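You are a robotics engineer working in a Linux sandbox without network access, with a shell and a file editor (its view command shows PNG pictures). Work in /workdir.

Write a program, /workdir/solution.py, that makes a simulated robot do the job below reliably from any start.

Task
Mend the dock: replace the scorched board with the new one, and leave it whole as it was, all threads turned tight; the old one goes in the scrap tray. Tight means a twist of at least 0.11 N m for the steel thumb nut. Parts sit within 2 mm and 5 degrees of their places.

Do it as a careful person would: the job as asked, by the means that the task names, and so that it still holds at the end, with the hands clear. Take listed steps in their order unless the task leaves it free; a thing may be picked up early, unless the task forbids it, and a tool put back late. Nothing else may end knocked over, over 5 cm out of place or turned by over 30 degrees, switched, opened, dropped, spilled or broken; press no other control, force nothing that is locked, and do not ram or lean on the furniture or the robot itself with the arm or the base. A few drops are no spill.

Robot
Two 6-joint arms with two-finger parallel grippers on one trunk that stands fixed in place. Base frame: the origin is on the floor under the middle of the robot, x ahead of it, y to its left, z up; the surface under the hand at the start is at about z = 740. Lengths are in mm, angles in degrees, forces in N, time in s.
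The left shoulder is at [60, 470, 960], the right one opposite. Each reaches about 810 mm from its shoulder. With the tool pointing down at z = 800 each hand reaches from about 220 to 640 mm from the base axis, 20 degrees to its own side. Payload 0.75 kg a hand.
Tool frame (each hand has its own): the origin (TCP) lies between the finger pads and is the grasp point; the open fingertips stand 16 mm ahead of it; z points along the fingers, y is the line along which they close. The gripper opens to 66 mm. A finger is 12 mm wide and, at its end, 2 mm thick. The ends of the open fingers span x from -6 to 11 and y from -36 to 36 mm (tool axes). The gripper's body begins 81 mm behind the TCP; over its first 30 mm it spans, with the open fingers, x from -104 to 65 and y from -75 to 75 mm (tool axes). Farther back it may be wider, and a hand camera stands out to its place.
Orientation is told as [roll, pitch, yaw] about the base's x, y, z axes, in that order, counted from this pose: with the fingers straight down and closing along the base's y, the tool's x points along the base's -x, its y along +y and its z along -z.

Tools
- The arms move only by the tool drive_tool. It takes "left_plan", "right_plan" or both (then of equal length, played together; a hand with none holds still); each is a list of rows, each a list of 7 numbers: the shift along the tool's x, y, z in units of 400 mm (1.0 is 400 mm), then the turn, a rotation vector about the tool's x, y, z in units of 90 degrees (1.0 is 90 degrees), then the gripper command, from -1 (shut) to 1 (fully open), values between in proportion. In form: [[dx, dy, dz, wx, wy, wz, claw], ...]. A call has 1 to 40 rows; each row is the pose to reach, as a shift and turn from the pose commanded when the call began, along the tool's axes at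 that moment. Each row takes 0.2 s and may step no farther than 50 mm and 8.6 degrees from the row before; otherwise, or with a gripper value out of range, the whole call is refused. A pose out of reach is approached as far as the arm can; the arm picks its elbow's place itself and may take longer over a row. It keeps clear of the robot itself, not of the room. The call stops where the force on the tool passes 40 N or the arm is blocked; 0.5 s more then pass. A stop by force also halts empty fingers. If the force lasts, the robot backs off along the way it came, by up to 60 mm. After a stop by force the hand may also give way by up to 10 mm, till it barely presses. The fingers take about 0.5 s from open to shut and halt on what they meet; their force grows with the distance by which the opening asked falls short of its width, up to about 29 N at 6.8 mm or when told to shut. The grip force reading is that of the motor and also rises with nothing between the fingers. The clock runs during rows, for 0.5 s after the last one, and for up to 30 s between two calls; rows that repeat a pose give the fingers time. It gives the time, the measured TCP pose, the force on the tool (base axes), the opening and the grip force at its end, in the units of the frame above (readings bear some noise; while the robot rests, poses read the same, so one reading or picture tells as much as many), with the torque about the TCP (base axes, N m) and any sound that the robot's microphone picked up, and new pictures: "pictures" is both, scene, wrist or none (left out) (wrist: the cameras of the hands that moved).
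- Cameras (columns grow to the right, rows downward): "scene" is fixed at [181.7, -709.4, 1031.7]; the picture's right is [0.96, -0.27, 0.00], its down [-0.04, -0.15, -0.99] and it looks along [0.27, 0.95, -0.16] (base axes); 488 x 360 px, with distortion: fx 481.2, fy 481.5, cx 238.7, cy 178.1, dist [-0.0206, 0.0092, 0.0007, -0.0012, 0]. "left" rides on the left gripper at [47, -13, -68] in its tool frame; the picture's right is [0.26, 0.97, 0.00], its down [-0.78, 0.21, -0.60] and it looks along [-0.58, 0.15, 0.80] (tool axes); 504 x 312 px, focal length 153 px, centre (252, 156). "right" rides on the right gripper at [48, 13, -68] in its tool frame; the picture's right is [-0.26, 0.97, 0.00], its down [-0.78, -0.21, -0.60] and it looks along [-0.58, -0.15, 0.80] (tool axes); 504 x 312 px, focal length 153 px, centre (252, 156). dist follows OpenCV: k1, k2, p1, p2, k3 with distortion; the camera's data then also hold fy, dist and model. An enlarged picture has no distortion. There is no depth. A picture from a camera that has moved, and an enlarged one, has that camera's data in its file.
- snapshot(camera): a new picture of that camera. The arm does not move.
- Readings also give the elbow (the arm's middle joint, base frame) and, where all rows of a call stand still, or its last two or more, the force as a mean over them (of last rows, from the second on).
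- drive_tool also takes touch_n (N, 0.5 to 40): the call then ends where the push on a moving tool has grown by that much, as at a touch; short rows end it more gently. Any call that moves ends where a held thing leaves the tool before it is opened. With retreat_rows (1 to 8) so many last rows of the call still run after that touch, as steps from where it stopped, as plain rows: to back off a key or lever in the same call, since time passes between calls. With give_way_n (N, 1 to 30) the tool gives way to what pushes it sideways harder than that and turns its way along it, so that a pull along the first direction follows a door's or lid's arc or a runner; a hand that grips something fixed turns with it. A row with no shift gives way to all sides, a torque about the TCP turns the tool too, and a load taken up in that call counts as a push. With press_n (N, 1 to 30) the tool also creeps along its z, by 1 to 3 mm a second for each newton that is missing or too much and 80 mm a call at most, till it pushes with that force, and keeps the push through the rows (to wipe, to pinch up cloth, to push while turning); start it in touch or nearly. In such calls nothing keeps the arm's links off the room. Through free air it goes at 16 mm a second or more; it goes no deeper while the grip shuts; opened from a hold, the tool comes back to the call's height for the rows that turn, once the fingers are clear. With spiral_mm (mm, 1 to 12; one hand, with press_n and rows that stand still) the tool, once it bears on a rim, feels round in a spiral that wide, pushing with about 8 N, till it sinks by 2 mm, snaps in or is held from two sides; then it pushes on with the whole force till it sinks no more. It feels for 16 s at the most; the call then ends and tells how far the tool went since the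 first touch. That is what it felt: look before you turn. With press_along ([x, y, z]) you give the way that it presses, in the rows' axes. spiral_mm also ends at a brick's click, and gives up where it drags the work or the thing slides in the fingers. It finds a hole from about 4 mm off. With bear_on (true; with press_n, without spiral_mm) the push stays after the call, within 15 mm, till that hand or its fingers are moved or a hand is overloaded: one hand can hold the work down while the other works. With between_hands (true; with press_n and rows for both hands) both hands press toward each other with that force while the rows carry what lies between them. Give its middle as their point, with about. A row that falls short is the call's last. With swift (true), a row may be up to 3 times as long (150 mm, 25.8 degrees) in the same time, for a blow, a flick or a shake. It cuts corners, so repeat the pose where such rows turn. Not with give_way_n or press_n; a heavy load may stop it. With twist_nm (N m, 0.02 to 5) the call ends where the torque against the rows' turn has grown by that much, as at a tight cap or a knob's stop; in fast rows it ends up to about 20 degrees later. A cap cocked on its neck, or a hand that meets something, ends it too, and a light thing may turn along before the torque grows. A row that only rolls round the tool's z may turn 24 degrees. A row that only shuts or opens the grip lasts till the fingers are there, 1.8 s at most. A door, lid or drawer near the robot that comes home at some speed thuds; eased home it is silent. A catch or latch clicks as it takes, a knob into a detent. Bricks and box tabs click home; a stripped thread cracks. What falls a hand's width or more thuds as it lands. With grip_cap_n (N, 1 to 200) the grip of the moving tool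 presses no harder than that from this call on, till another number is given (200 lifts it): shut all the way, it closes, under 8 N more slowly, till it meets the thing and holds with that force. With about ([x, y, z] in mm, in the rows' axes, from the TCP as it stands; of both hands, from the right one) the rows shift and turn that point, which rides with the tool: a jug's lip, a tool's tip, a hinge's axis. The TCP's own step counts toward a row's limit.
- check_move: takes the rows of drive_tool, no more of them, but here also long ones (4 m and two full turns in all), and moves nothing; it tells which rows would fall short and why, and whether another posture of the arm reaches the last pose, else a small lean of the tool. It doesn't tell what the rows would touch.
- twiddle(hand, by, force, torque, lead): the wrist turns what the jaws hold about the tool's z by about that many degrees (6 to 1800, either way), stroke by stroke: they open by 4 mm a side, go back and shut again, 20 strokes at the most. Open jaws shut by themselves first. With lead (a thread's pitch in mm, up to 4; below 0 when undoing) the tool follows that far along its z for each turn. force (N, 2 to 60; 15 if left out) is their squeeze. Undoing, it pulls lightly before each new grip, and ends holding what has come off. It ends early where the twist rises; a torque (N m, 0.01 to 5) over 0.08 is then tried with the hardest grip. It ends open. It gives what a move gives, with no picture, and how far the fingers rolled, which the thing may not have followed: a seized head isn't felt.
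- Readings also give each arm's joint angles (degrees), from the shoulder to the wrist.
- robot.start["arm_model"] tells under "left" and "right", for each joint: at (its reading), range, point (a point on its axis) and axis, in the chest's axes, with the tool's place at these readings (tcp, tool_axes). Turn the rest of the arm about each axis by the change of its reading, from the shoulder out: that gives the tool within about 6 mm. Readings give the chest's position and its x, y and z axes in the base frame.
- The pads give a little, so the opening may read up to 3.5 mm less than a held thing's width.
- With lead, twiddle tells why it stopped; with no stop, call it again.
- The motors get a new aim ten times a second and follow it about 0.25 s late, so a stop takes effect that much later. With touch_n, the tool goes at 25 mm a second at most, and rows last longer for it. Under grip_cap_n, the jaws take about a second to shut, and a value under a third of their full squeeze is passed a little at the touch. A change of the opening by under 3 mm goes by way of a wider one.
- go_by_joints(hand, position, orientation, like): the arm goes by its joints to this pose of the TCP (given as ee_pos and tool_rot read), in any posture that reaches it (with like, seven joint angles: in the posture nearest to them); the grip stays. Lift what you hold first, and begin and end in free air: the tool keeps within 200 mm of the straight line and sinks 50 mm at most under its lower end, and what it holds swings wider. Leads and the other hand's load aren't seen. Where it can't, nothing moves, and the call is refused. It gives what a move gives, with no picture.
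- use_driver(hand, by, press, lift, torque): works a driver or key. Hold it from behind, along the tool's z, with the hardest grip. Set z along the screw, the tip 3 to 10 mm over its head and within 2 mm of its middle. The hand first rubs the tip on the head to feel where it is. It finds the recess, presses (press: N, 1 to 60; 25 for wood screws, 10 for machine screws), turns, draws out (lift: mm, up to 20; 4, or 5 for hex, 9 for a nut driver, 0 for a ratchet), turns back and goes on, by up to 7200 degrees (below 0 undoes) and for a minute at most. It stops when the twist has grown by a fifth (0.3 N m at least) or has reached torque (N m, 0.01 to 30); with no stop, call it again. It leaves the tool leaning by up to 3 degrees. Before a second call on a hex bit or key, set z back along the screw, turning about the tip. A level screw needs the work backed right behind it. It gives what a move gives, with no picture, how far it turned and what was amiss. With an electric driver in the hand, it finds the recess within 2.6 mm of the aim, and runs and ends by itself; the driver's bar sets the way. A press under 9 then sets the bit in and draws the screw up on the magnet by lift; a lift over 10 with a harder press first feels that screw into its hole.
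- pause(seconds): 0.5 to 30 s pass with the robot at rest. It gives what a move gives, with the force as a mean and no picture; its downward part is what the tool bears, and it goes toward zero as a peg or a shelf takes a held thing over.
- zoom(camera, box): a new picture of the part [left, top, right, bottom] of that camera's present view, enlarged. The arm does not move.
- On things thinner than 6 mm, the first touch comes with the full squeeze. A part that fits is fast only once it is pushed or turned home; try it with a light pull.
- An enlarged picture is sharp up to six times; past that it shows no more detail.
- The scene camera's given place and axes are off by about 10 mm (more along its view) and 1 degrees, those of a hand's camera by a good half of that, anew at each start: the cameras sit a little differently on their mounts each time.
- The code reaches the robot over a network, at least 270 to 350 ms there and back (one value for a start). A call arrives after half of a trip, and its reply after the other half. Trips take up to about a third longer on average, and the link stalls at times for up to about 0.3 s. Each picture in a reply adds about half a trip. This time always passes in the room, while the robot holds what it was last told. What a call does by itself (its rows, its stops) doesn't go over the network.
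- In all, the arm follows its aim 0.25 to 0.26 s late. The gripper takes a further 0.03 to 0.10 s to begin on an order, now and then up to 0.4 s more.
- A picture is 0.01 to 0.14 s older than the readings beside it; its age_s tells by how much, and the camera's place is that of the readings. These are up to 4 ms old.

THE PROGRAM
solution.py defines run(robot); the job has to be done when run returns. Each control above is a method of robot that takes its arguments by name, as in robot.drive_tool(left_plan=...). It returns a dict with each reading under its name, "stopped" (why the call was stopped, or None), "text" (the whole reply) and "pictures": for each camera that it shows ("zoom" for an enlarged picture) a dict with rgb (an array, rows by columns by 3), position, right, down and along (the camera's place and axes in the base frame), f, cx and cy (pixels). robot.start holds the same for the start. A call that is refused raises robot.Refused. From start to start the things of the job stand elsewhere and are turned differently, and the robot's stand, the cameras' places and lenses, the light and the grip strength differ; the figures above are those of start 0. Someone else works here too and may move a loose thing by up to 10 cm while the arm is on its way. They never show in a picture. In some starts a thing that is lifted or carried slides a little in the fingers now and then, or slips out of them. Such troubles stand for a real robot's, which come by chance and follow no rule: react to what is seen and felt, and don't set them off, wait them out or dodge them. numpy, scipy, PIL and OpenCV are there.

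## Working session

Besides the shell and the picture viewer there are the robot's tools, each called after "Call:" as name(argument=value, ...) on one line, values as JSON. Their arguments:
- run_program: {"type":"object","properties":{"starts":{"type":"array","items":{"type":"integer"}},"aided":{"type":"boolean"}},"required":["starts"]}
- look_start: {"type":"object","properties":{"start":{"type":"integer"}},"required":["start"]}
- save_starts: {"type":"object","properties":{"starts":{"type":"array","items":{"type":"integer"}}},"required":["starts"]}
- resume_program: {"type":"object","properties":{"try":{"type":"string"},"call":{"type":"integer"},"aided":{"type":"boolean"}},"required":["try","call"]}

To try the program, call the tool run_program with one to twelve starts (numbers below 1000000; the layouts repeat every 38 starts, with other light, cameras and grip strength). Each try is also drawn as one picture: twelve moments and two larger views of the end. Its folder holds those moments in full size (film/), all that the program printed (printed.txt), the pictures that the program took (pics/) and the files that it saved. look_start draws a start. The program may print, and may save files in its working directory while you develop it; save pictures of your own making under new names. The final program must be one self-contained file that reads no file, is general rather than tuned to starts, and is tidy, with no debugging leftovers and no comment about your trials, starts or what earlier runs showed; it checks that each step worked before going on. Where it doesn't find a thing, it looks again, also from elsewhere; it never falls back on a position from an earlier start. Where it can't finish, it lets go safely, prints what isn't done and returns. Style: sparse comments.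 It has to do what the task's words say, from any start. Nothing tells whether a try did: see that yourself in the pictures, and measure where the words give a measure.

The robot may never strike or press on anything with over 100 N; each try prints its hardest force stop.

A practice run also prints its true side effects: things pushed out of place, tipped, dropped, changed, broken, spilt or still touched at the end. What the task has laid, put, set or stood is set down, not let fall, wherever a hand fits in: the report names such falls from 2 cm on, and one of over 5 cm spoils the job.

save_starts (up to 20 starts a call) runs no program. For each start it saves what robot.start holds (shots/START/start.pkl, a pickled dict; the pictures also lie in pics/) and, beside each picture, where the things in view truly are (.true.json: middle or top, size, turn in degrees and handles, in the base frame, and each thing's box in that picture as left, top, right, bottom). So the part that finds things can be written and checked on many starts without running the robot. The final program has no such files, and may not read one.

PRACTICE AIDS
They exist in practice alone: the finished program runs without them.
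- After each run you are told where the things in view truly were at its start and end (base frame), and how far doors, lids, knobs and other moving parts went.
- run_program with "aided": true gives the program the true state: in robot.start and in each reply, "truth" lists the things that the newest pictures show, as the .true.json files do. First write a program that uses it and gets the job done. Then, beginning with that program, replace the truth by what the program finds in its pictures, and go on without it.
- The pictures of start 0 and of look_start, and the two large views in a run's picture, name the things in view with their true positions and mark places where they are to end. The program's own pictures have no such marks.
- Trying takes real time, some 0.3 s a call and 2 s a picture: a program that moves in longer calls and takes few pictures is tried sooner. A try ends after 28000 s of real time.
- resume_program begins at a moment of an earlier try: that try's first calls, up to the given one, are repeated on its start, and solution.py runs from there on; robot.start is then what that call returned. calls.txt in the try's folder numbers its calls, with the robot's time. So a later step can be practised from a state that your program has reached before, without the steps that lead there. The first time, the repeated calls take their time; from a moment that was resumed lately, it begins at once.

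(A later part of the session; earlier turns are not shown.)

```bash
cd /workdir/dev; cat scene.py
```

```text
from arm import *  #DEV
# ---------------------------------------------------------------- where things are

TABLE_TOP, CARRY = 740.0, 808.0
ROUGH, FINE = np.array([12, 12, 6, 1.5, 1.5, 5]), np.array([4, 4, 2, 0.4, 0.4, 1.5])
CELL = 4.0
CELLS = np.stack(np.meshgrid(np.arange(150, 750, CELL), np.arange(-400, 460, CELL), TABLE_TOP, indexing="ij"), -1)[:, :, 0]


class Moved(Failure):
    """A part has been found away from its known place."""


class Hopeless(Failure):
    """Trying again would not help."""


class Part:
    """size is length, width and height; outline the height at which its colour shows."""

    def __init__(self, name, shape, colour, size, outline, seat=None, hold=None):
        self.name, self.shape, self.colour, self.size, self.outline = name, shape, colour, size, outline
        self.seat, self.hold, self.fitted, self.T = seat, hold, seat is not None, None
        self.round = size[0] == size[1]

    def area(self, T, margin=0.0, z=None):
        x, y = ((s / 2 + margin) * np.linspace(-1, 1, 7) for s in self.size[:2])
        return apply(T, [(a, b, self.outline if z is None else z) for a in x for b in y])

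    def covers(self, T, points, margin=0.0):
        return (np.abs(apply(inv(T), points)[..., :2]) < np.divide(self.size[:2], 2) + margin).all(-1)


class Scene:
    """What the cameras of the hands have found out; one arm at a time is over the table."""

    def __init__(self, robot):
        self.arms, self.arm = [Arm(robot, "right"), Arm(robot, "left")], None
        self.base = Part("dock base", BASE, None, (130, 56, STUD_TOP), 0, np.eye(4))
        self.cover = Part("cover", COVER, TEAL, (130, 56, 33), 22, np.eye(4), COVER_HOLD)
        self.old = Part("scorched board", OLD_BOARD, GREEN, (82, 42, 15), 1.6, pose(BOARD_SEAT * Z), BOARD_HOLD)
        self.new = Part("new board", NEW_BOARD, GREEN, (82, 42, 15), 1.6, pose(BOARD_SEAT * Z), BOARD_HOLD)
        self.tray = Part("scrap tray", TRAY, RED, (125, 85, 20), 15)
        self.nuts = [Part("thumb nut", NUT, None, (15, 15, NUT_HEIGHT), 5, pose((x, 0, COVER_TOP)), NUT_HOLD) for x in STUDS]
        self.parts = [self.base, self.cover, self.old, self.new, self.tray, *self.nuts]
        self.new.fitted = False
        self.free = np.zeros(CELLS.shape[:2], bool)

    @property
    def face(self):
        return self.cover if self.cover.fitted else self.base

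    def put_dock(self, T):
        for part in self.parts:
            if part.fitted:
                part.T = T @ part.seat

    def resting(self, but=None):
        return [p for p in self.parts if p.T is not None and p is not but and p is not self.arm.load]

    def around(self, part, T=None):
        T = part.T if T is None else T
        return [(p.shape, p.T) for p in self.resting(part)
                if norm((p.T - T)[:3, 3]) < 130 and not (p.fitted and p.colour == GREEN and self.cover.fitted)]

    def park(self, arm):
        if arm.adrift:
            arm.anchor()
        arm.lag[:] = 0
        arm.move(pose((280, arm.side * 400, 980), DOWN), 70, 66)

    def use(self, arm):
        if self.arm not in (None, arm):
            self.rise()
            self.park(self.arm)
        self.arm = arm

    def aloft(self, T):
        """This pose of the hand, raised till the fingers and what they hold clear everything."""
        low = apply(T, TIP * Z)[2] - 8
        if self.arm.load:
            low = self.arm.load.area(T @ self.arm.held, z=0)[:, 2].min()
        return shifted(T, max(0.0, CARRY - low) * Z)

    def rise(self):
        arm = self.arm
        top = self.aloft(arm.goal)
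        climb = (top - arm.goal)[2, 3]
        if climb > 4:
            arm.follow([(shifted(arm.goal, min(climb / 2, 20) * Z), 4), (top, 8)])
        if arm.adrift:
            arm.anchor()

    def travel(self, T, opening=None):
        self.rise()
        self.arm.lag[:] = 0
        self.arm.move(self.aloft(T), 20 if self.arm.load else 40, opening)

    def recall(self, part):
        """Take up the correction that the arm last had at this part."""
        known = self.arm.corrections
        self.arm.adopt(*known[part if part in known and not part.fitted else self.base])

    def look(self, part, doubt, least=0.62):
        """Find a part near its known place, and take the hand's height and slant from it."""
        arm = self.arm
        if part.round or part is self.tray:
            doubt = doubt * (1, 1, 0.3, 0.03, 0.03, 0.01 if part.round else 1)
        shape = FITTED_COVER if part is self.cover and part.fitted else part.shape
        found = arm.see(shape, part.T, doubt, self.around(part))
        if found.merit < least or tilt_of(inv(part.T) @ found.T) > 2 + 2 * doubt[3]:
            return False
        rest = flat(*found.T[:2, 3], part.T[2, 3], yaw_of(found.T @ inv(part.T))) @ pose(R=part.T)
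        hand = rest @ inv(found.T) @ arm.T
        back = (arm.T - hand)[:3, 3] * (1, 1, 0)
        arm.correct(shifted(hand, back))
        part.T = shifted(rest, back)
        if part is self.face:
            self.put_dock(part.T)
        arm.corrections[self.base if part is self.face else part] = arm.offset, arm.skew
        return True

    def sight(self, part, *doubts):
        """Look at a part; where it has gone from its place, find it and give up the present step."""
        if any(self.look(part, doubt) for doubt in doubts):
            return
        if part is self.base:
            raise Failure(f"the {part.name} could not be made out")
        self.find(part)
        raise Moved(f"the {part.name} was not where it had been")

    def visit(self, part, near, opening=None):
        """Look at a part from beside this pose of the hand."""
        self.rise()
        self.recall(part)
        near = self.aloft(near)
        near[2, 3] = max(near[2, 3], part.T[2, 3] + part.outline + 0.6 * part.size[0])
        self.travel(self.arm.vantage(part.area(part.T, 10), near, opening), opening)
        self.sight(part, ROUGH, 2 * ROUGH)

    def identify(self, part, starts, doubt, view):
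        """The best fit of a part from any of these poses; yellow tape tells the new board from the old."""
        best = Fit(None)
        for T in starts:
            found = self.arm.see(part.shape, T, doubt, (), view, np.multiply(doubt, (4, 4, 4, 1.7, 1.7, 2)))
            tape = sample(view.colour[YELLOW], view.project(apply(found.T, ring(-4, 4, -6, 6, 15)))[None]).mean() > 0.5
            if found.merit > best.merit and (part.colour != GREEN or tape == (part is self.new)):
                best = found
        return best

    def spot(self, part, view, fallen=False):
        """Pick a part out of a wide view; a fallen one may lie aslant on something else."""
        z, least = (TABLE_TOP + DOCK_HEIGHT, 0.8) if part.fitted else (TABLE_TOP, 0.8 if part.hold else 0.7)
        best = Fit(None)
        for middle, length, width, yaw in view.patches(part.colour, z + part.outline):
            near = min(norm(middle - arm.shoulder[:2]) for arm in self.arms) < (690 if part.fitted else 800)
            near = near if part.T is None else norm(middle - part.T[:2, 3]) < 180
            if not (near and 0.7 < length / part.size[0] < 1.5 and 0.6 < width / part.size[1] < 1.9):
                continue
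            close = self.arm.shoot(part.area(flat(*middle, z, yaw), 22), 4)
            starts = flat(*middle, z, yaw + np.array((0, 180) if part.hold else (0,)))
            found = self.identify(part, starts, (10, 10, 10, 3, 3, 10), close)
            if fallen and found.merit < 0.88:
                nearer = unit(close.cam[:3, 3] - starts[0, :3, 3])
                starts = [shifted(T, k * nearer) @ pose(R=rot(tilt)) for T in starts for k in (14, 36)
                          for tilt in (0 * X, 20 * X, -20 * X, 16 * Y, -16 * Y)]
                found = max(found, self.identify(part, starts, (10, 10, 12, 11, 9, 10), close), key=lambda f: f.merit)
            if found.merit > best.merit and (fallen or tilt_of(found.T) < 10):
                best = found
        if best.merit < least:
            return False
        aslant, raised = fallen and tilt_of(best.T) > 3.5, fallen and best.T[2, 3] > z + 5
        part.T = best.T if aslant else flat(*best.T[:2, 3], best.T[2, 3] if raised else z, yaw_of(best.T))
        if part.fitted:
            self.put_dock(part.T)
        return True

    def spot_nut(self, nut):
        """Look for a nut round its known place: on the table, in the tray or on the cover."""
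        arm, cover = self.arm, self.cover
        view = arm.shoot(circle(*nut.T[:2, 3], 110, TABLE_TOP))
        twin = next(other for other in self.nuts if other is not nut)
        for z in (TABLE_TOP, cover.T[2, 3] + COVER_TOP):
            for _, top in view.rings(nut.T[:2, 3], z + NUT_HEIGHT, NUT_RADII):
                if norm((top - twin.T[:3, 3])[:2]) < 14 or cover.covers(cover.T, top) != (z > TABLE_TOP):
                    continue
                T = flat(*top[:2], z + TRAY_FLOOR * self.tray.covers(self.tray.T, top))
                found = arm.see(NUT, T, (5, 5, 5, 0.1, 0.1, 0.01), self.around(nut, T))
                if found.merit > 0.72:
                    on_dock = self.base.covers(self.base.T, top, (36, 14))
                    nut.T = flat(*found.T[:2, 3], (found.T if on_dock else T)[2, 3])
                    return True
        return False

    def overviews(self, arm, more=False):
        self.use(arm)
        places = [(430, 130, 0, 14), (290, 130, 0, 0)]
        if more:
            places += [(380, 280, -80, 0), (380, 120, -80, 10), (240, 250, 0, 0), (480, 250, 0, 22)]
        for x, y, yaw, lean in places:
            self.travel(flat(x, arm.side * y, 1020, arm.side * yaw) @ pose(R=rot(-lean * Y) @ DOWN), 66)
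            yield arm.shoot()

    def over(self, T, height):
        """A pose of the hand above this place, leaning as far as its reach demands."""
        lean = np.clip((norm((T[:3, 3] - self.arm.shoulder)[:2]) - 520) / 5, 0, 28)
        return flat(*T[:3, 3], self.arm.bearing(T)) @ pose(height * Z, rot(-lean * Y) @ DOWN)

    def vantages_near(self, T):
        yield self.rise()
        for shift in (0 * X, 60 * Y, -60 * Y, 60 * X, -60 * X):
            side = shifted(T, shift)
            yield self.travel(self.arm.vantage(circle(*side[:2, 3], 70, TABLE_TOP), self.over(side, 140)))

    def find(self, part):
        """Look for a part round its last known place, and then from high above."""
        if part.T is not None:
            for _ in self.vantages_near(part.T):
                if self.spot_nut(part) if part.round else self.spot(part, self.arm.shoot(), part.hold is not None):
                    part.fitted = self.is_seated(part)
                    return self.put_dock(self.base.T)
        if self.arm.load:
            raise Failure(f"the {part.name} is not in sight")
        for arm in () if part.round else sorted(self.arms, key=lambda a: a is not self.arm):
            if any(self.spot(part, view) for view in self.overviews(arm, more=True)):
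                return
        raise Hopeless(f"the {part.name} is nowhere to be seen")

    def is_seated(self, part):
        if part.seat is None:
            return False
        off = inv(self.base.T @ part.seat) @ part.T
        return bool(norm(off[:2, 3]) < 7 and (part.round or off[2, 3] < 3.5 and norm(rotvec(off)) < 3.5))

    def register(self, arm):
        """Correct an arm's readings at the dock, so that both arms agree on its place."""
        cover, known = self.cover, self.base.T if any(a.corrections for a in self.arms) else None
        self.travel(arm.vantage(cover.area(cover.T, 25), self.over(cover.T, 200), 66), 66)
        self.spot(cover, arm.shoot())
        self.sight(cover, np.array([12, 12, 25, 6, 6, 6]), np.array([35, 35, 25, 6, 6, 6]))
        self.travel(arm.vantage(cover.area(cover.T, 10), self.over(cover.T, 105)))
        self.sight(cover, ROUGH, 2 * ROUGH)
        if known is not None:
            arm.correct(known @ inv(cover.T) @ arm.T)
            arm.corrections[self.base] = arm.offset, arm.skew
            self.put_dock(known)
        print("    registered skew", rotvec(arm.skew), "offset", arm.offset)  #DEV

    def table_in(self, view, seed):
        """The cells that this view shows as bare table, of one piece with the seed."""
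        pixels = view.project(CELLS)
        column, row = np.rint(np.clip(pixels, 0, view.size - 1)).astype(int).transpose(2, 0, 1)
        area = view.plain_areas()[row, column] * view.inside(pixels)
        for _ in range(2):
            votes = np.bincount(area[seed], minlength=2)[1:]
            table = (area == votes.argmax() + 1) & (votes.max() > 30)
            area = cv2.connectedComponents(cv2.morphologyEx(table.astype(np.uint8), cv2.MORPH_OPEN, np.ones((5, 5))))[1]
        return table

    def survey(self):
        for arm in self.arms[::-1]:
            self.park(arm)
        for arm in self.arms:
            self.use(arm)
            for y in (240, 120, 0):
                self.travel(pose((340, arm.side * y, 860), DOWN))
                if arm.calibrate():
                    break
            if self.cover.T is None:
                self.find(self.cover)
                self.use(arm)
            self.register(arm)
            for view in self.overviews(arm):
                self.free |= self.table_in(view, self.free | self.base.covers(self.base.T, CELLS, 60))
                for part in (self.tray, self.new):
                    if part.T is None or part.T[1, 3] * arm.side > 0:
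                        self.spot(part, view)
        for part in (self.tray, self.new):
            if part.T is None:
                self.find(part)
            self.use(min(self.arms, key=lambda arm: norm(part.T[:3, 3] - arm.shoulder)))
            with suppress(Moved):
                self.visit(part, self.over(part.T, 120))

    def spots(self, part):
        """Poses for a part on bare table, and how little each is to be liked."""
        free = self.free.copy()
        for other in self.resting(part):
            free &= ~other.covers(other.T, CELLS, (38, 16) if other is self.base else 5)
        room = cv2.distanceTransform(np.pad(free, 1).astype(np.uint8), cv2.DIST_L2, 5)[1:-1, 1:-1] * CELL
        cells = CELLS[::4, ::4][room[::4, ::4] > 25]
        poses = flat(*cells.T[:, :, None], np.arange(0, 1 if part.round else 360, 30)).reshape(-1, 4, 4)
        spine = np.linspace(-0.5, 0.5, 3) * (part.size[0] - part.size[1])
        probes = poses[:, None, :2, 3] + spine[:, None] * poses[:, None, :2, 0]
        index = np.clip(np.rint((probes - CELLS[0, 0, :2]) / CELL).astype(int), 0, np.subtract(room.shape, 1))
        margin = room[index[..., 0], index[..., 1]].min(1) - max(0.7 * part.size[1], 20)
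        away = (poses - self.base.T)[:, :2, 3]
        cost = 2 * ramp(margin, 40, 10) + norm(away) / 400 + 3 * ramp(away[:, 0], 0, 80)
        return poses[margin > 10], cost[margin > 10]
```

```bash
cd /workdir/dev; sed -n 1,330p job.py
```

```text
from scene import *  #DEV
# ---------------------------------------------------------------- moving parts

HOUSING = np.array([(x, y, -81) for x in (-104, 65) for y in (-75, -25, 25, 75)] + [(52, 0, -58)], float)
FULL_GRIP, LIGHT_GRIP, NUT_OPENING, FACE, TIGHT = 200, 5, 22, 45, 0.14
PINCH = np.array([NUT_HOLD.offset, 0, TIP - 4])
Move = namedtuple("Move", "cost arm grasp target final")


def grasp_at(height, offset, lean, turn):
    """The hand in a part's frame, with its fingertips at this height."""
    dip = 4 * np.cos(np.radians(lean)) + 5 * np.sin(np.radians(abs(lean)))
    return flat(0, 0, height + dip, turn) @ pose(R=rot(-lean * Y) @ DOWN) @ pose((-offset, 0, 4 - TIP))


def facing(part, arm, T):
    """A round part is taken to face away from the arm's shoulder."""
    return flat(T[..., 0, 3], T[..., 1, 3], T[..., 2, 3], arm.bearing(T)) if part.round else T


class Job(Scene):
    """A place is the base, the tray, or None for anywhere on the table."""

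    berth, stop = None, None

    def effort(self, part, arm, grasp, T, slack=0.0):
        """The arm's strain with the part at these poses; infinite where the hand's housing would meet something."""
        hand = facing(part, arm, T) @ grasp
        strain = arm.strain(hand, slack)
        if tilt_of(grasp) < 168 and np.isfinite(strain).any():
            points = np.swapaxes(hand[..., :3, :3] @ HOUSING.T + hand[..., :3, 3:], -1, -2)
            for other in self.resting(part):
                low = points[..., 2] < other.T[2, 3] + other.size[2] + 11 - slack
                above = other.covers(other.T, points, (10 if other is self.base else 30) - slack)
                strain = np.where((low & above).any(-1), np.inf, strain)
        return strain

    def grasps(self, part):
        """Each arm and grasp for a part, and how little its lean is to be liked."""
        if part.round:
            ways = [(0, lean, (lean / 10) ** 2) for lean in range(0, 37, 2)]
            ways += [(turn, lean, 4) for turn in (-70, 70) for lean in (0, -16) if not part.fitted]
        else:
            ways = [(turn, lean, (lean / 20) ** 2) for turn in (0, 180) for lean in range(-24, 41, 4)]
        for arm in self.arms:
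            for turn, lean, cost in ways:
                yield arm, grasp_at(part.hold.height, part.hold.offset, lean, turn), cost

    def targets(self, part, place):
        if place is None:
            poses, costs = self.spots(part)
            for kept in (self.berth, self.stop):
                if part.round and kept is not None:
                    costs = costs + 5 * self.cover.covers(kept, poses[:, :3, 3], 55)
            if part is self.cover and self.berth is not None:
                costs = costs + norm((poses - self.berth)[:, :2, 3]) / 15 + np.abs(yaw_of(poses @ inv(self.berth))) / 20
            return poses, costs + (0 if part.round else np.abs(wrap(yaw_of(poses) - yaw_of(part.T))) / 150)
        if place is self.base:
            return (place.T @ part.seat)[None], np.zeros(1)
        x, yaw, flip = (v.ravel() for v in np.meshgrid((0, -8, 8), (0, -10, 10, -20, 20), (0, 180)))
        return place.T @ flat(x, 0, TRAY_FLOOR, yaw + flip), np.abs(x) / 20 + (yaw / 18) ** 2

    def best_move(self, part, place, shunned=()):
        """A part's next move: to the place, or to a stop on the table from which another grasp gets it there."""
        if self.arm.load is part:
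            ways, slack = [(self.arm, inv(self.arm.held), 0.0)], 8.0
        else:
            ways, slack = [(arm, grasp, cost + self.effort(part, arm, grasp, part.T) + 0.2 * (arm is not self.arm))
                           for arm, grasp, cost in self.grasps(part)], 0.0

        def moves(poses, costs, final):
            for arm, grasp, cost in ways:
                if np.isfinite(cost) and len(poses):
                    total = cost + costs + self.effort(part, arm, grasp, poses, slack if place and final else 0.0)
                    yield Move(total.min(), arm, grasp, facing(part, arm, poses[total.argmin()]), final)

        poses, costs = self.targets(part, place)
        for T in shunned:
            costs = np.where(norm((poses - T)[:, :2, 3]) < 40, np.inf, costs)
        options = [Move(np.inf, None, None, None, False), *moves(poses, costs, True)]
        if place and min(move.cost for move in options) > 5:
            stops, stop_costs = self.targets(part, None)
            onward = np.full(len(stops), np.inf)
            for arm, grasp, cost in self.grasps(part):
                cost += (costs + self.effort(part, arm, grasp, poses)).min()
                if np.isfinite(cost):
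                    onward = np.minimum(onward, cost + self.effort(part, arm, grasp, stops, -8.0))
            options += moves(stops, stop_costs + onward + 1, False)
        return min(options, key=lambda move: move.cost)

    def choose_berth(self):
        """Choose a place for the cover that leaves a way for both boards; True if there is one."""
        cover, home, tried, ways = self.cover, self.cover.T, [], []
        self.berth = None
        while len(tried) < 12:
            aside = self.best_move(cover, None, tried)
            if aside.cost + 5 >= min((way[0] for way in ways), default=np.inf):
                break
            tried.append(aside.target)
            cover.T = aside.target
            fit = self.best_move(self.new, self.base)
            cost = aside.cost + fit.cost + (self.best_move(self.old, self.tray).cost if self.old.fitted else 2)
            cover.T = home
            if np.isfinite(cost):
                ways.append((cost, aside.target, None if fit.final else fit.target))
        _, self.berth, self.stop = min(ways, key=lambda way: way[0], default=(None,) * 3)
        print("    berth", len(tried), [(round(w[0], 1), w[1][:2, 3]) for w in ways])  #DEV
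        return bool(ways)

    def plan(self, part, place):
        best = self.best_move(part, place)
        if best.arm is None:
            raise Hopeless(f"no arm can take the {part.name} where it must go")
        print("    plan", part.name, best.arm.name, "cost %.1f lean %.0f" % (best.cost, 180 - tilt_of(best.grasp)), best.target[:3, 3], round(yaw_of(best.target)), best.final)  #DEV
        return best

    def hover(self, part, hand, opening):
        """Come to rest a little above the pose that hand() gives, and look at the part from there."""
        self.visit(part, hand(), opening)
        self.travel(shifted(hand(), 34 * Z))
        self.arm.move(shifted(hand(), 22 * Z), 5)
        self.sight(part, 1.5 * FINE, ROUGH)

    def approach(self, part, grasp, opening):
        """Bring the open fingers round a part."""
        arm = self.arm

        def hand(height=0.0):
            return facing(part, arm, part.T) @ pose(height * Z) @ grasp

        self.hover(self.face if part.fitted else part, hand, opening)
        arm.descend([hand(18), hand(14)])
        self.sight(part, FINE, ROUGH)
        arm.move(hand(13))
        arm.settle(1.5)
        arm.descend([hand(4), hand()])
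        if arm.error()[2] < -3:
            raise Failure(f"the fingers met something beside the {part.name}")
        arm.settle(1.2, height=2.0)

    def check_hold(self):
        """Make sure that the load is in the fingers, and see how it sits there."""
        arm, part = self.arm, self.arm.load
        slight, large = np.array([(2, 2, 2, 1, 3, 1), (6, 3, 8, 3, 15, 3)]) * (1, 1, 1, 1, 1, 0.01 if part.round else 1)
        if abs(arm.gap - part.hold.gap) < 4:
            for height, doubt in ((0, slight), (0, large), (5, large), (-5, large)):
                found = arm.see(part.shape, shifted(arm.T @ arm.held, height * Z), doubt, in_hand=True)
                if found.merit > 0.65:
                    arm.held = inv(arm.T) @ found.T
                    return
        raise Failure(f"the {part.name} does not sit in the fingers")

    def close_on(self, part):
        arm = self.arm
        before = arm.error()
        arm.grip(0, grip_cap_n=FULL_GRIP)
        if abs(arm.gap - part.hold.gap) > 3:
            arm.grip(part.hold.opening)
            raise Failure(f"the fingers missed the {part.name}")
        arm.held = inv(arm.T) @ facing(part, arm, part.T)
        arm.held[1, 3] = 0.0
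        if part.fitted:
            arm.ease((arm.error() - before) * (1, 1, 0))

    def take(self, part, grasp):
        if part.round and part.fitted:
            self.unscrew(part)
        else:
            self.approach(part, grasp, part.hold.opening)
        self.close_on(part)
        if part.fitted and part.round:
            self.try_lift(part)
        elif part.fitted and part is not self.cover:
            self.draw_off(part)
        self.arm.load, part.fitted = part, False
        self.rise()
        self.check_hold()

    def drags_dock(self, start, height):
        """Lift a board this far from where the hand was; True if the dock then hangs on it by the pins."""
        arm, rest = self.arm, self.base.T
        arm.lift(start[2, 3] + height)
        tipped = rest @ turned(np.eye(4), 1.3 * height * X, np.array([0, -28, -7]))
        view = arm.shoot(self.base.area(rest, 8))
        level = arm.see(BASE, rest, (4, 4, 2, 0.5, 0.5, 1), view=view)
        tipped = arm.see(BASE, tipped, (4, 4, 3, 4, 2, 2), view=view)
        print("    drags", level.merit, tipped.merit, tilt_of(tipped.T)); tr()  #DEV
        return tipped.merit > level.merit and tilt_of(tipped.T) > 3.5

    def draw_off(self, part):
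        """Lift a board off its pins, on which it binds if the hand strays lengthwise."""
        arm, lengthwise, aside = self.arm, self.base.T[:3, 0], 0.0
        for _ in range(6):
            down, start, arm.load = arm.goal, arm.T, part
            arm.move(shifted(down, 5 * Z + aside * lengthwise), 2)
            if not any(self.drags_dock(start, height) for height in (4.5, 9.5)):
                return
            aside -= 1.5 * np.sign((arm.T - start)[:3, 3] @ lengthwise)
            arm.lower(down, np.arange(4, -6, -2.0))
            self.release(part.T, part.hold.opening)
            arm.settle(1.0)
            self.close_on(part)
        arm.grip(part.hold.opening)
        raise Failure(f"the {part.name} binds on its pins")

    def release(self, T, opening):
        """Let go of the load, which rests at T."""
        arm = self.arm
        arm.ease(arm.error()[2] * Z)
        arm.grip(opening)
        arm.load.T, arm.load = T, None

    def is_bare(self, part, T):
        arm, points = self.arm, part.area(T, 14, 4)
        self.travel(arm.vantage(points, self.aloft(T @ inv(arm.held))))
        view = arm.shoot(points)
        pixels = view.project(points)
        shown = view.inside(pixels)
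        for step in ((-9, -9), (-9, 9), (9, -9), (9, 9)):
            shown &= np.isinf(view.cast(arm.bodies(arm.T) + self.around(part, T), pixels + step)[0])
        coloured = sample(np.max(view.colour, axis=0), pixels[None])[0] > 0.6
        print("    bare", shown.sum(), (shown & coloured).sum())  #DEV
        return (shown & coloured).sum() < 2

    def set_down(self, part, T, tray=None):
        arm = self.arm
        self.travel(T @ inv(arm.held))
        arm.move(shifted(T @ inv(arm.held), 26 * Z), 6)
        self.check_hold()
        if tray:
            inside = inv(tray.T) @ T
            self.sight(tray, 1.5 * FINE, ROUGH)
            T = tray.T @ inside
        hand = T @ inv(arm.held)
        arm.descend([shifted(hand, height * Z) for height in (20, 10)])
        if not arm.lower(hand, np.arange(8, -18, -2.0)):
            raise Failure(f"nothing bears the {part.name}")
        rest = arm.T @ arm.held
        print("    touch at %.1f" % (rest - T)[2, 3])  #DEV
        if (rest - T)[2, 3] > 10:
            self.free &= ~part.covers(T, CELLS)
            raise Failure(f"something lies under the {part.name}")
        arm.correct(shifted(arm.T, (T - rest)[2, 3] * Z))
        self.release(flat(*rest[:2, 3], T[2, 3], yaw_of(rest)), part.hold.opening)
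        arm.move(shifted(arm.goal, 26 * Z), 4)
        self.sight(part, FINE, ROUGH)

    def aim(self, part):
        """Look once more at the pins or the stud that the load is about to go over."""
        if part is self.new:
            self.sight(self.base, np.array([6, 6, 3, 0.2, 0.2, 0.2]), ROUGH)
        elif part.round:
            self.sight(self.cover, 1.5 * FINE, ROUGH)
            foot = pose(part.seat[0, 3] * X)
            stud = self.arm.see(STUD, self.base.T @ foot, (5, 5, 0.1, 0.01, 0.01, 0.01), [(COVER, self.cover.T)])
            if stud.merit > 0.5:
                self.put_dock(stud.T @ inv(foot))

    def insert(self, part):
        """Lower the load over its pins or studs, hopping round where it rests on top of them."""
        arm, entry, holes = self.arm, part.hold.entry, part.hold.holes

        def seat():
            return facing(part, arm, self.base.T @ part.seat)

        def hand(height, offset=np.zeros(3)):
            return shifted(seat(), offset + height * Z) @ inv(arm.held)

        self.recall(self.base)
        if part is self.new:
            self.visit(self.base, hand(0))
        self.travel(hand(entry + 32))
        arm.move(hand(entry + (23 if part.round else 14)), 4)
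        self.check_hold()
        self.aim(part)
        arm.descend([hand(entry + 9), hand(entry + 5)])
        arm.settle(1.0)
        self.check_hold()
        around = circle(0, 0, 1.4 if part.round else 2.0, 0, 6)[[0, 3, 1, 4, 2, 5]]
        for offset in [*np.zeros((3, 3)), *around]:
            arm.move(hand(entry + 1.5, offset), 2)
            arm.lift(hand(entry - 0.2)[2, 3])
            arm.settle(0.5, apply(arm.held, holes))
            arm.lower(hand(0, offset), np.arange(entry - 1, -9, -2.0))
            self.check_hold()
            height = (apply(arm.T @ arm.held, holes) - apply(seat(), holes))[:, 2]
            print("    rests at", (apply(arm.T @ arm.held, holes) - apply(seat(), holes)).round(1).tolist(), offset)  #DEV
            if height.max() < 0.5 * entry and np.ptp(height) < 3:
                self.release(seat(), NUT_OPENING if part.round else part.hold.opening)
                part.fitted = True
                return
        arm.move(hand(entry + 5), 2)
        raise Failure(f"the {part.name} would not go on")

    def put(self, part, place):
        """Set the load down; True if that is at the place."""
        for _ in range(4):
            move = self.plan(part, place)
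            if move.final and place is self.base:
                self.insert(part)
                return True
            if move.final and place is self.tray:
                self.visit(place, move.target @ move.grasp)
                move = self.plan(part, place)
                if move.final:
                    self.set_down(part, move.target, place)
                    return True
            self.recall(self.base)
            if self.is_bare(part, move.target):
                self.set_down(part, move.target)
                return move.final
            self.free &= ~part.covers(move.target, CELLS, 10)
        raise Failure(f"there is no room for the {part.name}")

    def recover(self, part):
        """After a failed step, empty the hand and learn where the part is."""
        arm = self.arm
        if arm.load:
            arm.grip(0)
            if abs(arm.gap - part.hold.gap) < 4:
                self.put(part, None)
                return
        arm.grip(max(part.hold.opening, arm.gap))
        if arm.load:
            last = arm.T @ arm.held
            arm.load, part.T = None, flat(*last[:2, 3], TABLE_TOP, yaw_of(last))
            self.find(part)
        self.rise()

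    def shift(self, part, place):
```

```bash
cd /workdir/dev; sed -n 331,700p job.py; cat devlib.py devrun.py build.py
```

```text
        """Move a part once; True if it is then at the place."""
        if part.fitted and place is self.base:
            return True
        if not self.arm.load:
            if part is self.cover and place and part.T[2, 3] > TABLE_TOP + 1:
                return self.shift(part, None) and False
            if part.colour == GREEN and self.best_move(part, place).arm is None and self.choose_berth():
                self.bring(self.cover, None)
            move = self.plan(part, place)
            self.use(move.arm)
            if part is self.cover and place and move.final:
                # The cover will hide the base from the hand that carries it.
                self.hover(self.base, lambda: self.base.T @ move.grasp, part.hold.opening)
            self.take(part, move.grasp)
        return self.put(part, place)

    def bring(self, part, place):
        failed = False
        for _ in range(8):
            try:
                if failed:
                    self.recover(part)
                failed = False
                if self.shift(part, place):
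                    if part.round and place:
                        self.screw(part)
                    return
            except Hopeless:
                raise
            except Failure as failure:
                print(f"Trying again: {failure}.")
                tr(); save(self, self.done)  #DEV
                failed = not isinstance(failure, Moved)
        raise Failure(f"too many tries with the {part.name} failed")

    # ------------------------------------------------------------ the thumb nuts

    def spindle(self, nut):
        """The pose of the hand that turns a nut, leaning no more than keeps the elbow bent."""
        arm, height = self.arm, COVER_TOP + 3.5 + 0.4 * (nut.seat[2, 3] - COVER_TOP)
        tips = flat(*nut.T[:2, 3], self.base.T[2, 3] + height, arm.bearing(nut.T))
        for lean in range(30):
            hand = tips @ pose(4 * Z, rot(-lean * Y) @ DOWN) @ pose(-PINCH)
            if norm(apply(arm.as_read(hand), -WRIST * Z) - arm.shoulder) < 564 + lean:
                break
        return hand

    def reach_for(self, nut):
        if norm((self.arm.T - self.spindle(nut))[:3, 3]) > 10:
            self.approach(nut, inv(facing(nut, self.arm, nut.T)) @ shifted(self.spindle(nut), 8 * Z), NUT_OPENING)

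    def wind_back(self, hand):
        """Let go of a nut and turn the hand above this pose, where the open fingers clear the cover's frame."""
        arm = self.arm
        if arm.opening != NUT_OPENING:
            arm.grip(NUT_OPENING)
        arm.lift(hand[2, 3] + 8, 3)
        arm.move(shifted(hand, 10 * Z))

    def note_height(self, nut, height):
        nut.seat[2, 3] = COVER_TOP + np.clip(height, 0, THREAD)
        nut.T = flat(*nut.T[:2, 3], (self.base.T @ nut.seat)[2, 3])

    def gauge(self, nut):
        """How far a nut stands above the cover."""
        self.wind_back(self.spindle(nut))
        self.look(self.cover, FINE)
        found = self.arm.see(NUT, nut.T, (4, 4, 4, 0.3, 0.3, 0.01), self.around(nut))
        print("    gauge %.1f of %.1f" % ((found.T - self.base.T)[2, 3] - COVER_TOP, nut.seat[2, 3] - COVER_TOP)); tr()  #DEV
        if found.merit < 0.6:
            raise Failure("a thumb nut was not seen on its stud")
        nut.T = flat(*found.T[:2, 3], nut.T[2, 3])
        return (found.T - self.base.T)[2, 3] - COVER_TOP

    def stroke(self, nut, angle, torque=None):
        """Turn a nut anticlockwise in one grip: a light one, or a hard one up to a torque; True if that was met."""
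        arm = self.arm
        start, *arc = arm.arc(self.spindle(nut), PINCH, np.linspace(-angle / 2, angle / 2, 17), abs(angle) == FACE)
        self.wind_back(start)
        arm.descend([shifted(start, 3 * Z), start])
        arm.settle(2.0, height=2.0)
        arm.way[1] = 0.15
        arm.grip(0, grip_cap_n=FULL_GRIP if torque else LIGHT_GRIP)
        met = arm.follow([(T, 30) for T in arc], **({"twist_nm": torque} if torque else {}))
        if TRUTH[0]: arm.shoot(apply(nut.T, NUT.points), 60); print("    stroke", angle, "lean %.0f" % (180 - tilt_of(start))); tr()  #DEV
        if abs(arm.gap - nut.hold.gap) > 3:
            raise Failure("the fingers slid off a thumb nut")
        self.note_height(nut, nut.seat[2, 3] - COVER_TOP + PITCH * angle / 360)
        return met

    def spin(self, nut, height):
        """Run a loose nut to this height; odd numbers of its faces bring each new grip onto two of them."""
        while faces := round((height + COVER_TOP - nut.seat[2, 3]) / PITCH * 360 / FACE):
            self.stroke(nut, np.sign(faces) * FACE * max(n for n in (1, 3, 5, 7) if n <= abs(faces)))

    def unscrew(self, nut):
        """End with the nut in the grip: let go at the thread's end, it may catch again."""
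        self.reach_for(nut)
        for _ in range(4):
            while nut.seat[2, 3] < COVER_TOP + 0.15:
                self.stroke(nut, FACE, 0.6)
            self.spin(nut, THREAD - 0.1)
            height = self.gauge(nut)
            if height > THREAD - 0.9:
                self.spin(nut, THREAD)
                return self.stroke(nut, FACE)
            self.note_height(nut, height if height > 0.8 else 0)
        raise Failure("a thumb nut would not come undone")

    def try_lift(self, nut):
        """Lift a nut a little, and put it back if the dock comes along."""
        arm, down = self.arm, self.arm.goal
        arm.lift(arm.T[2, 3] + 3)
        dock = arm.see(FITTED_COVER, self.cover.T, (4, 4, 4, 2, 3, 1.5))
        dragged = ((dock.T - self.cover.T) @ nut.seat)[:3, 3]
        print("    risen", dragged); tr()  #DEV
        if dock.merit > 0.65 and dragged[2] > 2:
            arm.lower(shifted(down, -dragged * (1, 1, 0)), np.arange(3, -8, -2.0))
            self.note_height(nut, THREAD - 0.2)
            raise Failure("a thumb nut was still on its thread")

    def screw(self, nut):
        self.reach_for(nut)
        for _ in range(3):
            self.stroke(nut, -FACE)
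            self.spin(nut, 0)
            height = self.gauge(nut)
            if height < 1.0:
                return self.tighten(nut)
            self.note_height(nut, height - 0.3)
        raise Failure("a thumb nut would not run down its thread")

    def tighten(self, nut):
        for _ in range(16):
            if self.stroke(nut, -FACE, TIGHT):
                self.stroke(nut, -FACE, 1.5 * TIGHT)
                if self.gauge(nut) < 1.3:
                    return self.rise()
        raise Failure("a thumb nut would not come tight")

    # ------------------------------------------------------------ the whole job

    def stand_clear(self):
        """Set down whatever is still held, and take the hand away."""
        arm = self.arm or self.arms[0]
        with suppress(Failure):
            if arm.load:
                self.put(arm.load, None)
        with suppress(Failure):
            if arm.load:
                arm.lower(arm.goal, np.arange(-3, TABLE_TOP - arm.goal[2, 3], -3.0))
        with suppress(Failure):
            arm.grip(min(66, arm.gap + 10))
            arm.load = None
            self.use(None)

    def steps(self):
        first, second = self.nuts
        return [("find the things", self.survey),
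                ("choose a place for the cover", self.choose_berth),
                ("take off the first thumb nut", lambda: self.bring(first, None)),
                ("take off the second thumb nut", lambda: self.bring(second, None)),
                ("lift off the cover", lambda: self.bring(self.cover, None)),
                ("put the scorched board in the tray", lambda: self.bring(self.old, self.tray)),
                ("fit the new board", lambda: self.bring(self.new, self.base)),
                ("put the cover back", lambda: self.bring(self.cover, self.base)),
                ("tighten the second thumb nut", lambda: self.bring(second, self.base)),
                ("tighten the first thumb nut", lambda: self.bring(first, self.base))]


def run(robot):
    job = Job(robot)
    steps = job.steps()
    try:
        while steps:
            steps[0][1]()
            steps.pop(0)
        print("The dock is mended.")
    except Failure as failure:
        print(f"Stopped: {failure}. Not done: {', '.join(name for name, _ in steps)}.")
    job.stand_clear()
from scene import *  #DEV
import pickle,base64
np.set_printoptions(precision=2,suppress=True,linewidth=200)
KEYS='offset skew goal opening lag command wanted way mount tint adrift reading held'.split()
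TRUTH=[[]]
class Shim:
    def __init__(s,robot,start): s.robot,s.start=robot,start
    def __getattr__(s,k): return getattr(s.robot,k)
def log_call(self,control,arguments):
    r=self.reply
    LOG.append((control,self.name,{k:v for k,v in arguments.items() if "plan" not in k},{k:v for k,v in r.items() if k!="pictures"},self.T,self.goal,dict(wanted=self.wanted,command=self.command,way=self.way.copy(),lag=self.lag.copy(),reading=self.reading)))
    if r.get('truth'): TRUTH[0]=r['truth']
    extra=[l.replace('; the commanded pose is now the measured one','') for l in r["text"].split("\n") if not l.startswith(("left_","right_","chest","time")) and "joints allow" not in l]
    f=lambda v:'('+' '.join('%.1f'%x for x in v)+')'
    say(f"  [{len(LOG)}] {r['time']} {self.name[0]}",f(apply(self.T,TIP*Z)),"e"+f(-self.error()),f(rotvec(self.T@inv(self.goal))),"F"+f(self.get("contact_force")),"Tz",self.get("wrist_torque")[2],"q7",self.get("joint angles")[6],"gap",self.gap,*extra)
def log_zoom(self,reply):
    if reply.get('truth'): TRUTH[0]=reply['truth']
    p=dict(reply['pictures']['zoom']); p['rgb']=cv2.imencode('.png',np.ascontiguousarray(p['rgb']))[1]
    LOG.append(("zoom",self.name,p,dict(mount=self.mount,gap=self.gap,tint=self.tint,truth=reply.get("truth"),reading=self.reading,fits=[]),self.T,self.goal))
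_out=[]
def say(*a):
    if not _out: _out.append(open('trace.txt','w'))
    _print(*a,file=_out[0],flush=True)
_print=print
def print(*a):
    say(*a)
    if not str(a[0]).startswith('  '): _print(*a)
def restore(robot,cls):
    if not STATE: return cls(robot),0
    st=pickle.loads(base64.b64decode(STATE))
    j=cls(Shim(robot,st['start'])); LOG.extend([('old',)]*st['n'])
    for x,d in zip(j.arms,st['arms']): x.__dict__.update(d)
    for x,d in zip(j.parts,st['parts']): x.__dict__.update(d)
    for x in j.arms: x.corrections={j.parts[k]:v for k,v in x.corrections.items()}; x.load=x.load and j.parts[x.load]
    j.arm=j.arms[st['arm']]; j.free=st['free']; j.berth,j.stop=st.get('berth',(None,None))
    return j,st['step']+('berth' not in st)
def save(j,step):
    robot=j.arms[0].robot
    start={k:v for k,v in robot.start.items() if k!='pictures'}; start['pictures']={k:{**robot.start['pictures'][k],'rgb':np.zeros((312,504,3),np.uint8)} for k in ('left','right')}
    pickle.dump(dict(n=len(LOG),step=step,start=start,arm=j.arms.index(j.arm),free=j.free,berth=(j.berth,j.stop),parts=[{k:getattr(p,k) for k in ('T','seat','fitted')} for p in j.parts],
        arms=[{**{k:getattr(x,k) for k in KEYS},'corrections':{j.parts.index(k):v for k,v in x.corrections.items()},'load':x.load and j.parts.index(x.load),'reply':{k:v for k,v in x.reply.items() if k!='pictures'}} for x in j.arms]),open(f'state_{len(LOG)}.pkl','wb')); say('STATE',len(LOG),step,j.arm.reply['time']); tr()
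def dump(): pickle.dump(LOG,open('log.pkl','wb'))
def shape_name(s):
    return next((k for k,v in globals().items() if v is s),'?')
def note(arm,shape,T,doubt,others,spread,found):
    l=next(l for l in LOG[::-1] if l[0]=='zoom')
    l[3]['fits'].append(dict(shape=shape_name(shape),T=T,doubt=doubt,spread=spread,gain=found.matches[0][0].view.gain if found.matches else 1,others=[(shape_name(s),t) for s,t in others],found=found.T,score=found.score,support=found.support))
    f=lambda v:'('+' '.join('%.1f'%x for x in v)+')'
    say(f"    <{len(LOG)}> {shape_name(shape)} {found.score:.2f} {found.support:.2f} at",f(found.T[:3,3]),'%.1f tilt %.1f'%(yaw_of(found.T),tilt_of(found.T)),'moved',f((found.T-T)[:3,3]),f(rotvec(found.T@inv(T))))
def tr():
    if TRUTH[0]: say('      TRUE',*['%s(%d %d %d;%d,%s)'%(t['name'].replace('dock ','')[:3],*t['centre'],t['yaw'],t.get('tilt')) for t in TRUTH[0] if 'centre' in t and any(n in t['name'] for n in ('nut','board','tray','base','cover'))])
def run(robot):
    job, done = restore(robot, Job)
    try:
        for name, step in job.steps()[done:]:
            job.done = done
            say("STEP", name)
            step()
            done += 1
            save(job, done)
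    except Failure as failure:
        print("FAILED", name, failure)
    finally:
        dump()
    job.stand_clear()
    dump()
import sys,re,base64
final='--final' in sys.argv
state=[a[8:] for a in sys.argv if a.startswith('--state=')]
mods=[a for a in sys.argv[1:] if not a.startswith('--')]
out=''
for m in ['geo','shape','vis','models','arm','scene']+mods:
    t=''
    for l in open(f'/workdir/dev/{m}.py'):
        if '#DEV' in l and (final or re.match(r'from \w+ import \*',l)): continue
        t+=l
    out+=t.strip('\n')+'\n\n\n'
if state: out+='STATE=%r\n'%base64.b64encode(open(state[0],'rb').read())
elif not final: out+='STATE=None\n'
compile(out,'solution.py','exec')
open('/workdir/solution.py','w').write(out.rstrip('\n')+'\n')
```

```bash
cd /workdir/tmp; for f in ed.py o.sh c.sh s.py g.py f.py ds.py dl.py v6.py v3.py tab.py; do echo "=== $f"; cat $f; done; ls /workdir/runs | tail -20; df -h /workdir | tail -1
```

```text
=== ed.py
def sub(path,*pairs):
    path='/workdir/dev/'+path+'.py'
    t=open(path).read()
    for a,b in pairs:
        assert t.count(a)==1,(path,a,t.count(a))
        t=t.replace(a,b)
    open(path,'w').write(t)
def method(path,name,text):
    """replace a whole def"""
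    import re
    path='/workdir/dev/'+path+'.py'
    t=open(path).read()+'\n\n    def END'
    m=list(re.finditer(r'(?ms)^    def %s\(.*?(?=\n+(?:    def |    @|class |def |# -))'%name,t)); assert len(m)==1,(name,len(m))
    a,b=m[0].span()
    t=t[:a]+text.strip('\n')+t[b:] if text else t[:a].rstrip('\n')+t[b:]
    open(path,'w').write(t[:-len('\n\n    def END')])
=== o.sh
#!/bin/bash
# overview of runs
for r in "$@"; do echo "== $r"; grep "STATE\|gauge\|risen\|Trying\|rests at\|touch at\|drags\|FAILED" /workdir/runs/$r/trace.txt | sed 's/^ *//; s/\(\.[0-9][0-9]\)[0-9]*/\1/g; s/; the commanded pose is now the measured one//; s/\[0\. 0\. 0\.\]//; s/, /,/g; s/  */ /g' | cut -c1-110 | tr '\n' '|' | sed 's/STATE \([0-9]*\) \([0-9]*\) \([0-9.]*\)|/ S\1:\2 t\3\n/g'; echo; done
=== c.sh
#!/bin/bash
# c.sh RUN from to  (call numbers)
awk -v a=$2 -v b=$3 '{ if (match($0,/^ *[\[<][0-9]+/)) { s=substr($0,RSTART,RLENGTH); gsub(/[^0-9]/,"",s); n=s+0 } if (n>=a && n<=b) print }' /workdir/runs/$1/trace.txt | sed 's/ ([-0-9. ]*) F/ F/; s/^ *//; s/scr([^)]*)//g; s/the torque grew by the amount asked/TWIST/; s/ (left hand)//; s/ (right hand)//' | cut -c1-${4:-150}
=== s.py
import sys,re
for r in sys.argv[1:]:
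    L=open(f'/workdir/runs/{r}/trace.txt').read().split('\n'); print('==',r)
    for i,l in enumerate(L):
        l=l.strip()
        if l.startswith('stroke'):
            g=lambda s:re.search(r'e\([^)]*\)',s)[0]
            t=re.findall(r'(?:cov|ste)\([^)]*\)',L[i+1]); p=L[i-1].split()
            t=[x for x in t if x.startswith('cov') or abs(float(x.split()[1])-float(p[4]))<20]
            print(p[0],p[1],l[7:],g(L[i-2]),g(L[i-1]),re.search(r'Tz.*',L[i-1])[0][:44].replace('stopped in ',''),*t)
        elif re.match('gauge|risen|Trying|rests|FAIL|touch',l): print(l[:120])
=== g.py
# plain pictures with only the best fit
import sys; sys.path.insert(0,'/workdir/dev')
from dbg import *
import models
from models import *
cols=int(sys.argv[1]); sc=float(sys.argv[2]); ims=[]; L=None
for a in sys.argv[3:]:
    if '_' in a: L=load(a); continue
    raw=a.endswith('r'); i=int(a.rstrip('r')); l=L[i-1]
    if l[0]!='zoom': print(i,'no zoom'); continue
    v=View(l[2],l[4]@l[3]['mount'],l[3]['tint']); fits=[]; txt=str(i)
    for f in sorted(l[3]['fits'],key=lambda f:-f['score'])[:0 if raw else 1]:
        s=getattr(models,f['shape']); oth=[(fingers(l[3]['gap']),l[4])]+[(getattr(models,n),t) for n,t in f['others'] if hasattr(models,n)]
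        e=Edges(v,s,f['found'],oth,3); txt+=' %s %.2f %.2f'%(f['shape'],f['score'],f['support'])
        if not len(e.pixel): continue
        off,q=e.search(2); F=Fit(f['found']); F.matches=[(e,e.pixel+e.normal*off[:,None],q)]; fits.append(F)
    ims.append(draw(v,fits,sc=sc,text=txt))
sheet(ims,cols)
=== f.py
import sys; sys.path.insert(0,'/workdir/dev')
from dbg import *
import models
from models import *
L=load(sys.argv[1]); cols=int(sys.argv[2]); sc=float(sys.argv[3])
idx=[]
for a in sys.argv[4:]:
    if '-' in a: x,y=a.split('-'); idx+=list(range(int(x),min(len(L),int(y))+1))
    else: idx.append(int(a))
ims=[]
for i in idx:
    l=L[i-1]
    if l[0]!='zoom': continue
    v=View(l[2],l[4]@l[3]['mount'],l[3]['tint']); fits=[]; txt=str(i)
    for f in l[3]['fits']:
        if not hasattr(models,f['shape']): continue
        s=getattr(models,f['shape']); oth=[(fingers(l[3]['gap']),l[4])]+[(getattr(models,n),t) for n,t in f['others'] if hasattr(models,n)]
        e=Edges(v,s,f['found'],oth,3)
        if not len(e.pixel): continue
        off,q=e.search(2); F=Fit(f['found']); F.matches=[(e,e.pixel+e.normal*off[:,None],q)]; fits.append(F)
        txt+=' %s %.2f %.2f'%(f['shape'],f['score'],f['support'])
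    ims.append(draw(v,fits,sc=sc,text=txt))
sheet(ims,cols)
=== ds.py
# gather fits by shape into tmp/ds_SHAPE.pkl
import sys,pickle,os
out={}
for run in sys.argv[1:]:
    L=pickle.load(open(f'/workdir/runs/{run}/log.pkl','rb'))
    for i,l in enumerate(L):
        if l[0]!='zoom': continue
        if run=='043_start140' and i>660: break
        seen=set()
        for f in l[3]['fits']:
            if f['spread'] is not None or f['shape'] in seen: continue
            seen.add(f['shape'])
            out.setdefault(f['shape'],{})[run,i+1]=dict(f,pic=l[2],hand=l[4],mount=l[3]['mount'],tint=l[3]['tint'],gap=l[3]['gap'],truth=l[3]['truth'],arm=l[1])
for k,v in out.items():
    p=f'/workdir/tmp/ds_{k}.pkl'; d=pickle.load(open(p,'rb')) if os.path.exists(p) else {}
    d.update(v); pickle.dump(d,open(p,'wb')); print(k,len(d))
=== dl.py
import sys; sys.path.insert(0,'/workdir/dev')
from dbg import *
import models
from models import *
def ds(k): return pickle.load(open(f'/workdir/tmp/ds_{k}.pkl','rb'))
def view(d,k=None):
    p=dict(d['pic']); p['rgb']=cv2.imdecode(p['rgb'],1)
    return View(p,d['hand']@d['mount'],d['tint'],k or d.get('gain',1))
def others(d):
    return [(fingers(d['gap']),d['hand'])]+[(getattr(models,n),t) for n,t in d['others'] if hasattr(models,n)]
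def show(v,s,T,oth,txt,sc=1.01):
    e=Edges(v,s,T,oth,3); F=Fit(T)
    if len(e.pixel):
        off,q=e.search(2); F.matches=[(e,e.pixel+e.normal*off[:,None],q)]
    return draw(v,[F],sc=sc*v.gain,text=txt)
=== v6.py
from dl import *
import multiprocessing as mp,time
cv2.setNumThreads(1)
name=sys.argv[1]
D=ds(name); S=getattr(models,name)
def one(k):
    d=D[k]; v=view(d); t=time.process_time(); oth=[o for o in others(d) if not(o[0] is S and norm((o[1]-d['T'])[:3,3])<8)]
    F=Fitter([v],[S],d['T'],oth,d['doubt']).best()
    return k,F.T,F.merit,time.process_time()-t
if __name__=='__main__':
    ks=[k for k in D if name!='FITTED_COVER' or D[k]['doubt'][0]>=12 or D[k]['gap']>40]
    R=mp.Pool(2).map(one,ks); ims=[]
    for k,T,m2,t in R:
        d=D[k]; m=(2*d['score']+d['support'])/3; mv=(d['found']-d['T'])[:3,3]; mv2=(T-d['T'])[:3,3]
        if m2<float(sys.argv[2]) or norm(mv-mv2)>0.6:
            print(k,'%.2f>%.2f'%(m,m2),mv,mv2,d['doubt'][0]); ims.append(show(view(d),S,T,others(d),'%s %d %.2f dz %.1f'%(*k,m2,mv2[2])))
    print(name,'mean',np.mean([r[2] for r in R]),'was',np.mean([(2*D[r[0]]['score']+D[r[0]]['support'])/3 for r in R]),'time',np.mean([r[3] for r in R]))
    if ims: sheet(ims[::max(1,len(ims)//9)][:9],3)
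=== v3.py
from dl import *
D=ds('STUD'); ims=[]
for k,d in D.items():
    m=(2*d['score']+d['support'])/3; mv=(d['found']-d['T'])[:3,3]
    v=view(d); im=show(v,STUD,d['found'],others(d),'')
    c=(v.project(apply(d['found'],(0,0,31)))*v.gain).astype(int)
    im=cv2.copyMakeBorder(im,120,120,120,120,0)[c[1]:c[1]+240,c[0]:c[0]+240].copy()
    cv2.putText(im,'%s %d %.2f g%d'%(k[0][:3]+k[0][9:],k[1],m,v.gain),(3,12),0,0.42,(0,255,255),1); ims.append(im)
sheet(ims,6)
C=ds('FITTED_COVER'); N=ds('NUT')
for run in sorted({k[0] for k in C}):
    out=[]
    for k,d in N.items():
        if k[0]!=run or d['gap']<16 or d['found'][2,3]<770 or d['score']<.7: continue
        vs=[c for j,c in C.items() if j[0]==run and j[1]<k[1] and c['doubt'][0]==12 and c['arm']==d['arm'] and k[1]-j[1]<140]
        if not vs: continue
        c=vs[-1]
        L=globals().setdefault('L'+run,None) or pickle.load(open(f'/workdir/runs/{run}/log.pkl','rb')); globals()['L'+run]=L
        j=[j for j in C if C[j] is c][0]
        r0,r1=L[j[1]-1][3]['reading'],L[k[1]-1][3]['reading']
        h0=flat(0,0,0,yaw_of(c['found']))@inv(c['found'])@c['hand']
        h1=pose(h0[:3,3]+(r1-r0)[:3,3],h0[:3,:3]@r0[:3,:3].T@r1[:3,:3])
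        n=h1@inv(d['hand'])@d['found']
        out.append('%d:%.1f'%(k[1],n[2,3]-27))
    print(run,*out)
=== tab.py
import json,pickle,numpy as np
names=set()
for s in range(38):
    T={}
    for c in ('scene','right','left'):
        for t in json.load(open(f'shots/{s}/pics/000_{c}.true.json'))['things']:
            if 'centre' in t: T[(t['name'],tuple(t['centre']))]=t
    d=pickle.load(open(f'shots/{s}/start.pkl','rb'))
    o=f'{s:2d} '
    for n in ('dock cover','steel thumb nut','new board','scrap tray','dock leaflet'):
        for (k,c),t in T.items():
            names.add((k,tuple(t['size'])))
            if k==n:
                o+=f"{n.split()[-1][:3]}({c[0]:.0f},{c[1]:.0f}"+(f",{c[2]:.0f}" if n=='dock cover' else '')+(f";{t['yaw']:.0f}) " if 'nut' not in n else ')')
    print(o,'cam',np.round(d['pictures']['scene']['position']).astype(int).tolist())
print(sorted(names))
035_start19
035_start9
036_start9
037_start9
038_start19
038_start9
039_start19
039_start9
040_start15
040_start19
040_start35
040_start9
041_start36
042_start36
043_start119
043_start129
043_start133
043_start140
043_start148
043_start150
/dev/vda        252G  3.7G   78G   5% /
```

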